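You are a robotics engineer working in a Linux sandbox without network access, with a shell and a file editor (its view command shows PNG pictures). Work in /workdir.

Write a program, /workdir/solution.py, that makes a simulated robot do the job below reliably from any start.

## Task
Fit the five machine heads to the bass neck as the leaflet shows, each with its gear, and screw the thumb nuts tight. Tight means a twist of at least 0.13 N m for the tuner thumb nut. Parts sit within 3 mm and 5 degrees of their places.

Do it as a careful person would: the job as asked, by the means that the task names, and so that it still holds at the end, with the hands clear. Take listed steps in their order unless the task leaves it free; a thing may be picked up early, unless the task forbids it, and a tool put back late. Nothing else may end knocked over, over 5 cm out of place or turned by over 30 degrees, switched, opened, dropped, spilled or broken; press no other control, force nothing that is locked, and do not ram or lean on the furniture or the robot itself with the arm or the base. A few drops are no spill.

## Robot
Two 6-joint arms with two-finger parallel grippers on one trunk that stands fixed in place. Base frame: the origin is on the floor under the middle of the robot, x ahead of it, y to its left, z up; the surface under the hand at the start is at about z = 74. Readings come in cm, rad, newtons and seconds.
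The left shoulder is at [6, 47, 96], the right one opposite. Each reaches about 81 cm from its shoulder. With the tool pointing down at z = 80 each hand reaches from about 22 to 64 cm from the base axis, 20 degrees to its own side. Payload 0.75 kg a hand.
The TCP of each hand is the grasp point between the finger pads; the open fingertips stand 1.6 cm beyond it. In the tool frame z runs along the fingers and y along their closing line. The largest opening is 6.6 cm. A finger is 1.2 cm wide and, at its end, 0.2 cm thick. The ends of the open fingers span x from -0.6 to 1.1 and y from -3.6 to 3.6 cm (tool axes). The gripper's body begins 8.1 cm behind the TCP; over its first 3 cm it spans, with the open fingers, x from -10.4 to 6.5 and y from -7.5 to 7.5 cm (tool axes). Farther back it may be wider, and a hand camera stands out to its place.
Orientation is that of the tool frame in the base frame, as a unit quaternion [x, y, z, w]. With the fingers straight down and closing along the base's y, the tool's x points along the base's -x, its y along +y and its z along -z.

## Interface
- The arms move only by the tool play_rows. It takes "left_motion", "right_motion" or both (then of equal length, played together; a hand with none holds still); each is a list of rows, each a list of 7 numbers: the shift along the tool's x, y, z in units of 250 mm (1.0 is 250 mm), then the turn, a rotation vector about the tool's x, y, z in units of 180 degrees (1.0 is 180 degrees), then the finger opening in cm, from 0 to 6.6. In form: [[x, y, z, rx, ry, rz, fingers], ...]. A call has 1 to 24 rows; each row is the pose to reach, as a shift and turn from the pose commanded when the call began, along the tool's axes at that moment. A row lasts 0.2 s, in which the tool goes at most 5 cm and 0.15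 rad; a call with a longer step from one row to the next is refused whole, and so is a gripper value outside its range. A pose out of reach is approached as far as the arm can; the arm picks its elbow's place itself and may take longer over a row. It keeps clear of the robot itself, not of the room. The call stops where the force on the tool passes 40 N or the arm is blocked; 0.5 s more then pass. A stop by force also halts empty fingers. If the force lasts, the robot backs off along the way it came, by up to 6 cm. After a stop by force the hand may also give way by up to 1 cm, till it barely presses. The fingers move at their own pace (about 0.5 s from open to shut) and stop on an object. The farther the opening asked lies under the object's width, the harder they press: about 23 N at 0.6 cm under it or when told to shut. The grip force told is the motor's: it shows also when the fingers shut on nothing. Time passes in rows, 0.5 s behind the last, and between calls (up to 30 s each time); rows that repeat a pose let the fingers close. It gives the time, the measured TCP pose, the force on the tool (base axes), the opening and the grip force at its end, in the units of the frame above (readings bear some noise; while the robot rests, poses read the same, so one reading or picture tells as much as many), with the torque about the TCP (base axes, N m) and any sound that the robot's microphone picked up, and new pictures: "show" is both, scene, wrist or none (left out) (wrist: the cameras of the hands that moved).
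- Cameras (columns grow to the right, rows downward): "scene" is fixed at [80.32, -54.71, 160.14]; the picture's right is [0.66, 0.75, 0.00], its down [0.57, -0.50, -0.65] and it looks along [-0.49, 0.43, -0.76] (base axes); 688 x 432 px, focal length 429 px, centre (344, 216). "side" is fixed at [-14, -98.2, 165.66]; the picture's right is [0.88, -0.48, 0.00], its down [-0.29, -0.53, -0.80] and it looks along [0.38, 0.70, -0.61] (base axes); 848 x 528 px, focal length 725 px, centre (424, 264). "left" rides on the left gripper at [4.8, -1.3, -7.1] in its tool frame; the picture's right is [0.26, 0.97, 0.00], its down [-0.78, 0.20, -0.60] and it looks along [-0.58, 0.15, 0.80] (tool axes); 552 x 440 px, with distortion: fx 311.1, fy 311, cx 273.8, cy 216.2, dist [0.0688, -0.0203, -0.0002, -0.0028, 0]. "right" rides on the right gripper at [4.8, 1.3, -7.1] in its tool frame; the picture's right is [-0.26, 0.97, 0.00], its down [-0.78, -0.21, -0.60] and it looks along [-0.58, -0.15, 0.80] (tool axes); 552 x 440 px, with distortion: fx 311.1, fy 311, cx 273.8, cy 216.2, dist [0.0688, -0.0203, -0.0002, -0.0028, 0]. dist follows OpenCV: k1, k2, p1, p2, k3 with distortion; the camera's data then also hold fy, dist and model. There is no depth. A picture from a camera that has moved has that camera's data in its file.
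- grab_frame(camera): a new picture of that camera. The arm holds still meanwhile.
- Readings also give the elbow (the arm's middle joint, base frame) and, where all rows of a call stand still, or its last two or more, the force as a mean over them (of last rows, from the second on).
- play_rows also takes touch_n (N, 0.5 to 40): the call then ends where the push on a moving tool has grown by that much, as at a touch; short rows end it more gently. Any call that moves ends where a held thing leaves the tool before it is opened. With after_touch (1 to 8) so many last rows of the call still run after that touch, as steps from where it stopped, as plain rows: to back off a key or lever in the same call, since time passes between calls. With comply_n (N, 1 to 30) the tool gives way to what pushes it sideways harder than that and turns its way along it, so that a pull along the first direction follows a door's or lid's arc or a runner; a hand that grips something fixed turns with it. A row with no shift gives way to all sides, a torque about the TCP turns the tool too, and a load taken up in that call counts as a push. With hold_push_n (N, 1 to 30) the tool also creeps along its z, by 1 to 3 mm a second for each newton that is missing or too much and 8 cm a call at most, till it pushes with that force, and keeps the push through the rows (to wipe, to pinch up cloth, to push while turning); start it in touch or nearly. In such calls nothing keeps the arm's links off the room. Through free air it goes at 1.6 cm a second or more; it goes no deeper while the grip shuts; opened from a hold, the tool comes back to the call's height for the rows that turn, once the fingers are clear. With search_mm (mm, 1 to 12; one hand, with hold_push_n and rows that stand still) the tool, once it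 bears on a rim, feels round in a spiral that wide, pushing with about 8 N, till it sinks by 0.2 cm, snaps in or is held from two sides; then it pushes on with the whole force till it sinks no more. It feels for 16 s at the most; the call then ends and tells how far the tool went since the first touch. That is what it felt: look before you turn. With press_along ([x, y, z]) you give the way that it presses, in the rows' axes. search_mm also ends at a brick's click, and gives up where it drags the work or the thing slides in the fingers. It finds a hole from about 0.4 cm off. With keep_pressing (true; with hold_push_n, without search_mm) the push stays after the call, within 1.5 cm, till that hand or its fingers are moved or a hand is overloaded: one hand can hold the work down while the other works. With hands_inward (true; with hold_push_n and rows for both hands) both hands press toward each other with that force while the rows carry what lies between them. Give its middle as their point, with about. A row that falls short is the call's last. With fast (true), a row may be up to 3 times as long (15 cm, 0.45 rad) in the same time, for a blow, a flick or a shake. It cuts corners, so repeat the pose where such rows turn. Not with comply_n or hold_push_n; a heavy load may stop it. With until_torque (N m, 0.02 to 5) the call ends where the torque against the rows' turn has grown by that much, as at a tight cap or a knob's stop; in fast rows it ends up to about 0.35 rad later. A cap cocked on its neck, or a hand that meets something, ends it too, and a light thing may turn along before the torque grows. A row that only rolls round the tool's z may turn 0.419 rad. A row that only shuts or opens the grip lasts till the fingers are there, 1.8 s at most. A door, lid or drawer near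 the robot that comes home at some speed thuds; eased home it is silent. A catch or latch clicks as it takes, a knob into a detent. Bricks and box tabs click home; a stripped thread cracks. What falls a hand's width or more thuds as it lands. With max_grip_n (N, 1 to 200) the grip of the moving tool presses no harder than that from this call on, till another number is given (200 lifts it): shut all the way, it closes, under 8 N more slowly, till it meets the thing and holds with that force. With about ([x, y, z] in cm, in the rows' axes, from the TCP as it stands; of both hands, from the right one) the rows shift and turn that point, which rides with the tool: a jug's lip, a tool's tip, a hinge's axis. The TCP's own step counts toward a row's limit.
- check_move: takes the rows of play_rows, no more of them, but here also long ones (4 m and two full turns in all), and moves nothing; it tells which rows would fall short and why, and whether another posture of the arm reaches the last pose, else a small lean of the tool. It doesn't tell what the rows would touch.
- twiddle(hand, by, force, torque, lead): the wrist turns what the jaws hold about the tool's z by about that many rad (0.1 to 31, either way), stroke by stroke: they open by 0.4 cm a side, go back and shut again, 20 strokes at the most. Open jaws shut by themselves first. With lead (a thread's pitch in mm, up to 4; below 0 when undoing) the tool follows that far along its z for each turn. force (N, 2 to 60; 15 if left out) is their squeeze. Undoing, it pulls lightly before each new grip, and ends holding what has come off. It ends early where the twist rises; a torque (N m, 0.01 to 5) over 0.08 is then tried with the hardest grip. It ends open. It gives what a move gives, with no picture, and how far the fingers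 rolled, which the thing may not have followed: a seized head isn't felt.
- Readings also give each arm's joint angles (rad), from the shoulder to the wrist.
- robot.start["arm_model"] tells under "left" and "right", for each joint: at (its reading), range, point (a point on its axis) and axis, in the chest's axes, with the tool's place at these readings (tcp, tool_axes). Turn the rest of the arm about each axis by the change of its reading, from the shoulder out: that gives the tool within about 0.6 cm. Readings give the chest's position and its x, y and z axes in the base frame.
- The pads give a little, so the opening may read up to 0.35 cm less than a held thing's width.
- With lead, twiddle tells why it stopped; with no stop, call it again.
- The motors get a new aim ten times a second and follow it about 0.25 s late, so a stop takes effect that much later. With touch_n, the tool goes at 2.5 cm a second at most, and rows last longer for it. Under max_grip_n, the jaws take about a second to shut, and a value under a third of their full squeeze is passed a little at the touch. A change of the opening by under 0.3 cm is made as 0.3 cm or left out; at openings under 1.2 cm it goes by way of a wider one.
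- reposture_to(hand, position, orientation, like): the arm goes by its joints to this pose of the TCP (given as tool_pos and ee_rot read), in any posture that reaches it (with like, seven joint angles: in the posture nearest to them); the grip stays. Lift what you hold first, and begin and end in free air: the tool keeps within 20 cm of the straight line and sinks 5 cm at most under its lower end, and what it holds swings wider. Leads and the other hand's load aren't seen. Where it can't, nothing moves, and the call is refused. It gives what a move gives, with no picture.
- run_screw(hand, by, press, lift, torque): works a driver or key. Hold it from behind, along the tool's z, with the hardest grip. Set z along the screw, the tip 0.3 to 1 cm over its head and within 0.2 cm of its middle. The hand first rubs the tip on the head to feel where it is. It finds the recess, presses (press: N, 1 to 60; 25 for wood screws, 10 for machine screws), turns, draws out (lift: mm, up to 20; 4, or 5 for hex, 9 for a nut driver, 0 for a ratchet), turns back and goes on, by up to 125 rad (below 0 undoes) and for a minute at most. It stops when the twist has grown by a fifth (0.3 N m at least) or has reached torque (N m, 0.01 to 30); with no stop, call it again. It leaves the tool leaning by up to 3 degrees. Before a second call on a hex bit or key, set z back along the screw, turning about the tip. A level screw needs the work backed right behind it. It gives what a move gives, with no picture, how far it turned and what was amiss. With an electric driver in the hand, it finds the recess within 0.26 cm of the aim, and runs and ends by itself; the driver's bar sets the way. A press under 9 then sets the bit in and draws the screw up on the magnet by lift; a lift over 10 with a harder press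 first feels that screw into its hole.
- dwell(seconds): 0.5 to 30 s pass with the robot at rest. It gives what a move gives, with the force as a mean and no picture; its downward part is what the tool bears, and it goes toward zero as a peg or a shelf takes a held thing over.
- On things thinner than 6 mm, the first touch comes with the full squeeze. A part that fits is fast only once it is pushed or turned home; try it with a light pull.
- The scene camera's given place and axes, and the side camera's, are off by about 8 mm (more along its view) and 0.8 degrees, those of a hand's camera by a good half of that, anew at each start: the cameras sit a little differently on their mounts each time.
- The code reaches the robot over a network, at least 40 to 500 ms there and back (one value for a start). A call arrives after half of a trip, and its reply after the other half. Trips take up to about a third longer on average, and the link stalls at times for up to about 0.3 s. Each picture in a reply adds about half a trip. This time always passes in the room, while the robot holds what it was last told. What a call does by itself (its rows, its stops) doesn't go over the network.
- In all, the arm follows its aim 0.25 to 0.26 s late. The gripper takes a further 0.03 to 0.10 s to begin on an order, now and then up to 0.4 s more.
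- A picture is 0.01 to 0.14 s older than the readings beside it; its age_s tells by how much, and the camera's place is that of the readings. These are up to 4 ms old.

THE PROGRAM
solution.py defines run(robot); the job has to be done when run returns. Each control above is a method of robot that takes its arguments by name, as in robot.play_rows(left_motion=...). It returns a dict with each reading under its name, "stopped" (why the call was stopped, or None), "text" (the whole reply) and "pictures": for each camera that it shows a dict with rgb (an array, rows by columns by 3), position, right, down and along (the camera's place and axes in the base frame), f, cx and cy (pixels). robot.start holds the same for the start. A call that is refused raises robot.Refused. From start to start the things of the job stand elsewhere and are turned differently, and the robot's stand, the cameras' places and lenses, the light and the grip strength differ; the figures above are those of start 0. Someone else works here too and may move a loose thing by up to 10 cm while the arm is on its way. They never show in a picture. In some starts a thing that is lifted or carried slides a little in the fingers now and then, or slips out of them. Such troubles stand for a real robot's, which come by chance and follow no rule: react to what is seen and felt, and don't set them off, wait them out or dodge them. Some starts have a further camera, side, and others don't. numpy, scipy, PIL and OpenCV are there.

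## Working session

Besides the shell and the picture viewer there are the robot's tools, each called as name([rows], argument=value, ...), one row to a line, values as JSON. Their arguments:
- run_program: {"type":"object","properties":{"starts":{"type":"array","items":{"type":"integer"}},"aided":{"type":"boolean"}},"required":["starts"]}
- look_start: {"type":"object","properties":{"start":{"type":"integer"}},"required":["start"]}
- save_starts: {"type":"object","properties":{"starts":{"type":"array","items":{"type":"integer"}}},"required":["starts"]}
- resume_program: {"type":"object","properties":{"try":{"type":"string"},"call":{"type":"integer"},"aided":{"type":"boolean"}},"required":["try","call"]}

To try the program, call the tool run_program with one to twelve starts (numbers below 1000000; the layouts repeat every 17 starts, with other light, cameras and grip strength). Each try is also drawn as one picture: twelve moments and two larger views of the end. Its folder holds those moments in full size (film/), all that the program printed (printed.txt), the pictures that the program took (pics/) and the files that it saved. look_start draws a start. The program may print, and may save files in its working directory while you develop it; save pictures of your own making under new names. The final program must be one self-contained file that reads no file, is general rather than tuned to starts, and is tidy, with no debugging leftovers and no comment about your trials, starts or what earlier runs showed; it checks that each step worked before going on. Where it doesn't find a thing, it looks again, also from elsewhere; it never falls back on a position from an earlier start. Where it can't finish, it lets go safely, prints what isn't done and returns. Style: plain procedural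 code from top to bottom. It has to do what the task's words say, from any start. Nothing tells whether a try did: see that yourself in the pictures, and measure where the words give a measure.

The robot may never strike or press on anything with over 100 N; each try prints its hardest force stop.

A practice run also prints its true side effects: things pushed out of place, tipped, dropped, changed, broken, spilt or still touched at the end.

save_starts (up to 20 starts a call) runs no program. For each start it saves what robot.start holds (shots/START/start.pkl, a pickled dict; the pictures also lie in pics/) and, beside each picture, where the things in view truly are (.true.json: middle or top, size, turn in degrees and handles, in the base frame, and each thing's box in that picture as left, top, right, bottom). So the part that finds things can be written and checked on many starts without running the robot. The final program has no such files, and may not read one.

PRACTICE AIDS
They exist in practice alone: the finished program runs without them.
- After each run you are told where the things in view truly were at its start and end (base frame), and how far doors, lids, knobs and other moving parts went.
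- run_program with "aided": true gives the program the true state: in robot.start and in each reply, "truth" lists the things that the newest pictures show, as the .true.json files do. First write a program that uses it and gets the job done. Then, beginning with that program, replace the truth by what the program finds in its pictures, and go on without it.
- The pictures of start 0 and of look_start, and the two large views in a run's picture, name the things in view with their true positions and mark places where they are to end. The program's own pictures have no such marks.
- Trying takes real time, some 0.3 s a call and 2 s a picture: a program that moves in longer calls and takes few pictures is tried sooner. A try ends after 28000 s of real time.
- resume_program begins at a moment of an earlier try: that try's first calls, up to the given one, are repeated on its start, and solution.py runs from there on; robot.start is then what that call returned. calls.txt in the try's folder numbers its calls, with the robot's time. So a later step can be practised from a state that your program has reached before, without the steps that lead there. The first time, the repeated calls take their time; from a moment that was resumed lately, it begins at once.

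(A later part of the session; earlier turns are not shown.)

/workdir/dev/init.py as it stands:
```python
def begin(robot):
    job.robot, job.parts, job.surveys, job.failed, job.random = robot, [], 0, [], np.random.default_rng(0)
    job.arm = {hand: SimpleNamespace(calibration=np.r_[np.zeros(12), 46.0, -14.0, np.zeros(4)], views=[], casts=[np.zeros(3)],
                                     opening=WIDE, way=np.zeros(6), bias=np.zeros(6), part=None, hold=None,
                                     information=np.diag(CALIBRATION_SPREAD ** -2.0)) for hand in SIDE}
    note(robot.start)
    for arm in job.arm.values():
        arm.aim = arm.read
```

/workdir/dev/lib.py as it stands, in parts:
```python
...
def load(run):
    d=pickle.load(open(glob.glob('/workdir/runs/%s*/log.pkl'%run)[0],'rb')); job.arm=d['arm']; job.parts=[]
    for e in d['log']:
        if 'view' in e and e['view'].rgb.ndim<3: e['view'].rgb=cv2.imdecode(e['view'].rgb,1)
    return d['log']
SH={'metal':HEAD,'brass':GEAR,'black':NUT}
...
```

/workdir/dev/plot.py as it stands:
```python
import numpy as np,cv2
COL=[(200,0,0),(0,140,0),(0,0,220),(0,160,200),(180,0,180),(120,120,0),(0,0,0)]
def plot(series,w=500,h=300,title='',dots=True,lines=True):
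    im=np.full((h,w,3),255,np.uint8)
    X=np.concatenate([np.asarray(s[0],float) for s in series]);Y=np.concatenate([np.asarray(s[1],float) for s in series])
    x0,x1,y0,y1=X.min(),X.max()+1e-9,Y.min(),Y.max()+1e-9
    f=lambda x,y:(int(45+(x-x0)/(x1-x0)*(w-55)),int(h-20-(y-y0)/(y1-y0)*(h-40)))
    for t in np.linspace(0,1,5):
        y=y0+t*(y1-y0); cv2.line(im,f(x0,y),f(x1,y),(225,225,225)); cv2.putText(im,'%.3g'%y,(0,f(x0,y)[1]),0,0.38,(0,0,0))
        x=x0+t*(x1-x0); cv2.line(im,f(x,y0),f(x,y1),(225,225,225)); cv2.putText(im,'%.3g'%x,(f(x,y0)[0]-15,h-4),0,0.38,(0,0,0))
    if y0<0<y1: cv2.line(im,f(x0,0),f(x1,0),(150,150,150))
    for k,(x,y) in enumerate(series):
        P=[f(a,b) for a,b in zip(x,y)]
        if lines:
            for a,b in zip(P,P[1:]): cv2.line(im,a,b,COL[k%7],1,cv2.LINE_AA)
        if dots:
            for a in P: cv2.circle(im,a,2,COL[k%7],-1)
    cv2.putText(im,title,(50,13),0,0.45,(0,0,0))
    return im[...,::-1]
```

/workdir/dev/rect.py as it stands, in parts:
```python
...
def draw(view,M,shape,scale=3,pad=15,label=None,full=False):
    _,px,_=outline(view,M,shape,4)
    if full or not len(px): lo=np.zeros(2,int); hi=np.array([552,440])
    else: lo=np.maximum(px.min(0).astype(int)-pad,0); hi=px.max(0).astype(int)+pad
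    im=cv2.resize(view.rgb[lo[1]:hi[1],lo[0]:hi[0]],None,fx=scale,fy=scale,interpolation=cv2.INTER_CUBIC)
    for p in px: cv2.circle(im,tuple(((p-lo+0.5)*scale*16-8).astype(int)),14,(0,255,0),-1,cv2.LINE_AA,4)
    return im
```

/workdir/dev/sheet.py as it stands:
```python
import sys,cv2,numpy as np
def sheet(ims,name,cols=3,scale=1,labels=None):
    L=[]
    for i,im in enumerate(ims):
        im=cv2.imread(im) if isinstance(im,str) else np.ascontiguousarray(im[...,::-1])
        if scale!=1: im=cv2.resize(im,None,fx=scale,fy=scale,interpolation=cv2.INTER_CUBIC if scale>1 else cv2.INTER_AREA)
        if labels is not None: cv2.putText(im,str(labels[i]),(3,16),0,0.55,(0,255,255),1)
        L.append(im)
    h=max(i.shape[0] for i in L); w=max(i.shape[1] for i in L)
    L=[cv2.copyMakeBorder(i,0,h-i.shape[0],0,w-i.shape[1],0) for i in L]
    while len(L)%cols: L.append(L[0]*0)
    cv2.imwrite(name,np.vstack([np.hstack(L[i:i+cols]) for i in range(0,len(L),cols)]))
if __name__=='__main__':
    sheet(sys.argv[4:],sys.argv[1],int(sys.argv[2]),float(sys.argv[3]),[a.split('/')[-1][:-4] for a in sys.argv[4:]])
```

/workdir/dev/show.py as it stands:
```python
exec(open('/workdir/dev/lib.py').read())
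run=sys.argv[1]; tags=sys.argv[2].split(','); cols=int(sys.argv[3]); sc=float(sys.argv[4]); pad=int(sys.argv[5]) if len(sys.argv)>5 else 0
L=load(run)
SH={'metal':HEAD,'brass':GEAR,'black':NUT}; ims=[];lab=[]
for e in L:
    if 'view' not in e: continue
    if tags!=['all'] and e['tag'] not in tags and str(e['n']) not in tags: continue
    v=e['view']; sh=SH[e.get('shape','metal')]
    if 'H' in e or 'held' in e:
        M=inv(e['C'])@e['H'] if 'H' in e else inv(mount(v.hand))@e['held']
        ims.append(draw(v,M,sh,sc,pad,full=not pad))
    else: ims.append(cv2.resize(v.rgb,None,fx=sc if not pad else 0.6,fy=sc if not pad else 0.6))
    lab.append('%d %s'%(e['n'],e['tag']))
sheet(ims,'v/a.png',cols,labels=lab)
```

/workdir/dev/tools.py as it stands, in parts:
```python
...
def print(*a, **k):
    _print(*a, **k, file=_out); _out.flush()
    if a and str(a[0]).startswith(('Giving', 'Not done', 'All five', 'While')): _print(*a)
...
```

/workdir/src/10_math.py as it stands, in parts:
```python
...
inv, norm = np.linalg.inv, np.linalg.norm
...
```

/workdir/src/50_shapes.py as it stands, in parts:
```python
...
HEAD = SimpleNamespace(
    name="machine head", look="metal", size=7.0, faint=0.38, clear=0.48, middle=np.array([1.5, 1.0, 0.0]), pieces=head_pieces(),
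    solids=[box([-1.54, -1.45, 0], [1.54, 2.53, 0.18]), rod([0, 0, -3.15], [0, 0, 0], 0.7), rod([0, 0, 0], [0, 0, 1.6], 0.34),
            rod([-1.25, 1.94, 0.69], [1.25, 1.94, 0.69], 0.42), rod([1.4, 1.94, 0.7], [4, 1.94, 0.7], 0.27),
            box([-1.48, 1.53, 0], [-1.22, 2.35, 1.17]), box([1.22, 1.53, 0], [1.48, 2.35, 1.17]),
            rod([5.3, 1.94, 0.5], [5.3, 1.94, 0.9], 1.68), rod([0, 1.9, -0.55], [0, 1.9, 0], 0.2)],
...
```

```bash
cd /workdir && grep -B14 -A12 -E "^  ! 428 " runs/045_start4/out.txt | sed -e 's/  */ /g' | cut -c1-170; python3 - <<'EOF'
exec(open('/workdir/dev/lib.py').read())
ims=[];lab=[]
for run,lo,hi in (('045_start2',385,392),('045_start15',1086,1094)):
    L=load(run)
    for e in L:
        if e['tag']=='inspect' and lo<=e['n']<=hi and 'H' in e and len(ims)<(3 if run.endswith('t2') else 6):
            v=e['view']; ims.append(draw(v,inv(e['C'])@e['H'],SH[e['shape']],1.0,0,full=True)); lab.append('%s %d'%(run,e['n'])); print(e['n'],e['H'].round(2)[:3].tolist())
sheet(ims,'v/a.png',3,labels=lab)
EOF
```

```text
397 t978 l lower 3.58 got [ 0.04 -0. 3.6 ] at [ 1.92 22.19 83.97] F [-2.5 0.5 1.6] M [ 0.06 0.02 -0.03] w 3.01 g 32 
398 t980 l lower 3.08 got [-0.12 0.03 3.17] at [ 1.77 22.22 83.55] F [-0.1 1.2 4.4] M [ 0.09 -0.01 0.01] w 3.01 g 32 
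399 t981 l lower 2.87 got [-0.1 0.09 2.75] at [ 1.79 22.27 83.13] F [-1.7 1.3 2.3] M [ 0.08 -0.04 -0.03] w 3.01 g 32 
IN machine head after 2 [-0.13 0.12 2.75]
400 t984 l lower 1.70 got [-0.1 0.04 1.5 ] at [ 1.79 22.23 81.88] F [0.9 0.5 3.1] M [0.12 0.03 0. ] w 3.01 g 32 
401 t985 l lower 0.90 got [-0.08 0.03 0.78] at [ 1.81 22.22 81.15] F [-0.6 1.8 3.3] M [ 0.07 0.07 -0.01] w 3.01 g 32 
402 t988 l lower 0.14 got [-0. -0.02 0.39] at [ 1.88 22.17 80.76] F [3.5 2. 9.8] M [ 0.16 0.35 -0.27] w 3.03 g 32 
SEAT machine head 4 [-0.07 0.03 0.06] [ 0.8 -0.4 0.3] q 0.90
checkpoint metal call 408 clock 1001.3
PLAN 415 t1022 gear 0 left rim 35.0 [-6.2 -3.4 76. ] tilt 0.0 [ 6.2 17.3 80.2] 0.39 q 0.78
 last look q 0.74 [-0.03 -0.21 0. ] 0.0
 last look q 0.87 [-0.03 0.02 0. ] 0.0
426 t1049 l at part at [-6.6 -2.65 77.56] F [-0.6 -0.3 3.6] M [0.09 0.06 0.01] w 3.60 g 0 miss [-0.02 0. 0.03] [-0. -0.1 -0.1] 
427 t1051 l shut at [-6.56 -2.63 77.45] F [-6.4 6. 4.3] M [-0.06 -0.07 0.08] w 2.41 g 32 miss [ 0.02 0.02 -0.08] [ 0.1 -0.1 -0.2] 
 ! 428 play_rows left joints allow a turn about the tool's z of: [5.76, -0.349] | stops so far: 1, the hardest at 40 N | stopped in row 5 (left hand): the force on the to
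Trying again: the left hand was stopped: stopped in row 5 (left hand): the force on the tool passed its limit at 40 N (the readings are from after the stop); the commande
 ! 430 play_rows left joints allow a turn about the tool's z of: [5.76, -0.349] | stops so far: 2, the hardest at 40 N | stopped in row 7 (left hand): the force on the to
433 t1065 l lower 0.00 got [ 0.04 -0.08 0.03] at [-12.81 16.71 76.94] F [-6.7 6.6 5.2] M [-0.02 0.13 -0.01] w 2.41 g 32 
PLAN 443 t1092 gear 0 right rim 0.0 [-6.2 -9.1 76.1] tilt 0.0 [-13.5 4. 75.3] 0.72 q 0.71
 last look q 0.63 [-0.02 -0.01 0. ] 0.0
 last look q 0.66 [0.02 0. 0. ] 0.0
450 t1107 r at part at [-5.9 -9.02 77.81] F [1.9 1.2 3.8] M [-0.05 0.11 0.08] w 3.64 g 0 miss [-0.07 0.05 0.02] [ 0. 0.1 -0.2] 
451 t1108 r shut at [-5.89 -9.04 77.78] F [4.4 4.3 5.4] M [-0.18 0.07 0. ] w 2.58 g 32 miss [-0.06 0.03 -0.01] [ 0.1 0.2 -0.3] 
 hold n 60 share 0.73 like 0.74 w 2.58 [-0.12 -0.01 0.2 ] [-0.1 5.2 -0. ]
 hold n 61 share 0.58 like 0.64 w 2.58 [-0.06 -0. 0.11] [0. 1.1 0. ]
456 t1118 r lower 0.80 got [ 0.22 -0.04 0.98] at [-12.97 3.96 77.99] F [1.5 0.7 3.2] M [-0.1 0.01 0.14] w 2.58 g 32 
457 t1120 r lower 0.00 got [-0.07 -0.02 0.03] at [-13.24 3.98 77.04] F [2.1 2.8 4.6] M [-0.09 0.11 0.11] w 2.58 g 32 
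391 [[-0.99, 0.12, -0.0, -0.52], [0.12, 0.98, -0.14, 58.84], [-0.01, -0.14, -0.99, 75.6]]
391 [[-0.99, 0.12, -0.0, -0.52], [0.12, 0.98, -0.14, 58.84], [-0.01, -0.14, -0.99, 75.6]]
391 [[-0.99, 0.12, -0.0, -0.52], [0.12, 0.98, -0.14, 58.84], [-0.01, -0.14, -0.99, 75.6]]
1091 [[0.02, 0.02, -1.0, -16.82], [-0.0, -1.0, -0.02, -19.73], [-1.0, 0.01, -0.02, 74.84]]
1091 [[0.02, 0.02, -1.0, -16.82], [-0.0, -1.0, -0.02, -19.73], [-1.0, 0.01, -0.02, 74.84]]
1091 [[0.02, 0.02, -1.0, -16.82], [-0.0, -1.0, -0.02, -19.73], [-1.0, 0.01, -0.02, 74.84]]
```

View /workdir/v/a.png

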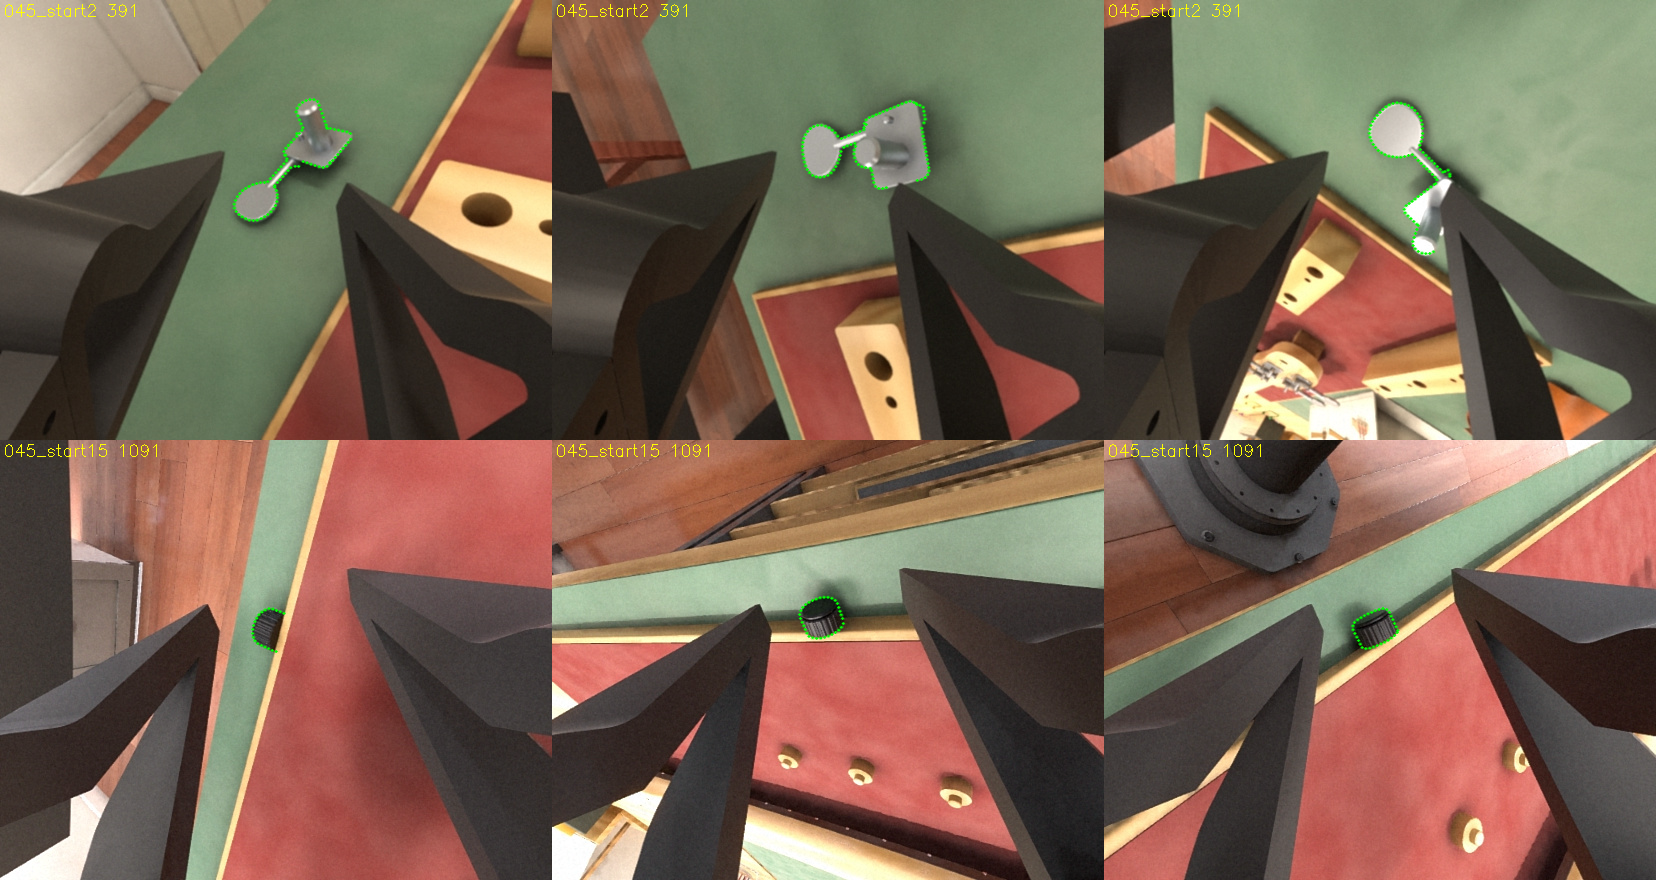

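```bash
cd /workdir && for f in runs/04[345]_*/out.txt; do awk '/^PLAN/{g=($4=="gear"); lean=$8} g&&/ shut at/{for(i=1;i<=NF;i++) if($i=="w") print lean, $(i+1)}' $f; done | sort | awk '{a[$1]=a[$1]" "$2} END{for(k in a) print k,a[k]}' | cut -c1-260; python3 - <<'EOF'
exec(open('/workdir/dev/lib.py').read())
from scipy.spatial import ConvexHull
P=np.vstack(HEAD.pieces); H=ConvexHull(P)
vol=np.array([ConvexHull(p).volume for p in HEAD.pieces]); cen=np.array([p.mean(0) for p in HEAD.pieces]); com=vol@cen/vol.sum(); print('com',com,vol.round(2))
out=[]
for s,e in zip(H.simplices,H.equations):
    n=e[:3]; d=-(n@com+e[3]); foot=com+n*d; A=P[s]
    w=np.linalg.lstsq(np.vstack([A.T,np.ones(3)]),np.r_[foot,1],rcond=None)[0]
    if w.min()>-0.02:
        m=min(norm(np.cross(A[(i+1)%3]-A[i],foot-A[i]))/norm(A[(i+1)%3]-A[i]) for i in range(3))
        print('up',(-n).round(3),'tilt %.0f'%np.degrees(np.arccos(-n[2])),'height %.2f margin %.2f'%(d,m),w.round(2))
import re
ups=[]
for f in glob.glob('/workdir/runs/04[2345]_*/out.txt'):
    for l in open(f):
        m=re.match(r'PLAN.*machine head.*?\[(.*?)\] tilt (\S+)',l)
        if m: ups.append(float(m[2]))
print(np.unique(np.round(np.array(ups)/5)*5,return_counts=True))
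EOF
python3 dev/show.py 045_start4 422,423,424,425,426,435,436,437 4 1.0 60
```

```text
-50.0  2.57
20.0  2.39 2.41 2.41 2.42 2.42 2.49 2.53 2.54 2.55 2.55 2.55 2.58 2.58 2.59 2.59
-10.0  2.41 2.42 2.42 2.42 2.55 2.57 2.59
35.0  2.41 2.41 2.41
28.0  2.41 2.41 2.41 2.42 2.42 2.47 2.48 2.48 2.53 2.54 2.55 2.55 2.55 2.57 2.57 2.57 2.58 2.59 2.59 2.60 2.60
-46.0  2.54
-41.0  2.40 2.41 2.41 2.41 2.42 2.58
-20.0  2.41 2.41 2.42 2.53 2.55 2.55 2.56 2.58 2.59
10.0  2.41 2.41 2.41 2.41 2.41 2.50 2.56 2.56 2.57 2.58 2.59
0.0  2.57 2.57 2.58 2.58 2.58 2.58 2.58 2.58 2.59 2.59
-35.0  2.42 2.58
-28.0  2.39 2.40 2.40 2.41 2.59 2.59
41.0  2.39 2.41 2.41 2.53 2.57 2.58
com [ 1.389  0.904 -0.46 ] [2.05 4.54 0.22 0.09 0.05 2.79 1.16 0.57 0.19 0.19]
up [ 0.09  -0.835  0.544] tilt 57 height 1.33 margin 0.88 [0.26 0.45 0.29]
up [-0.031 -0.136 -0.99 ] tilt 172 height 1.80 margin 0.11 [0.23 0.68 0.1 ]
up [ 0.962 -0.     0.272] tilt 74 height 2.69 margin 0.31 [0.4  0.49 0.12]
up [-0.152  0.657 -0.738] tilt 138 height 1.97 margin 0.44 [0.51 0.25 0.25]
up [-0.372  0.86   0.349] tilt 70 height 1.79 margin 0.79 [0.41 0.24 0.35]
(array([ 0.,  5., 10., 15., 20., 25., 30., 35., 40., 45., 50., 55., 60., 65., 80.]), array([ 16,  12,   2,   2,   4,   2,   6,   4,   6,   2,   1, 112,  36,   2,   8]))Traceback (most recent call last):
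  File "/workdir/dev/show.py", line 14, in <module>
    sheet(ims,'v/a.png',cols,labels=lab)
    ~~~~~^^^^^^^^^^^^^^^^^^^^^^^^^^^^^^^
  File "/workdir/dev/sheet.py", line 9, in sheet
    h=max(i.shape[0] for i in L); w=max(i.shape[1] for i in L)
ValueError: max() iterable argument is empty
```

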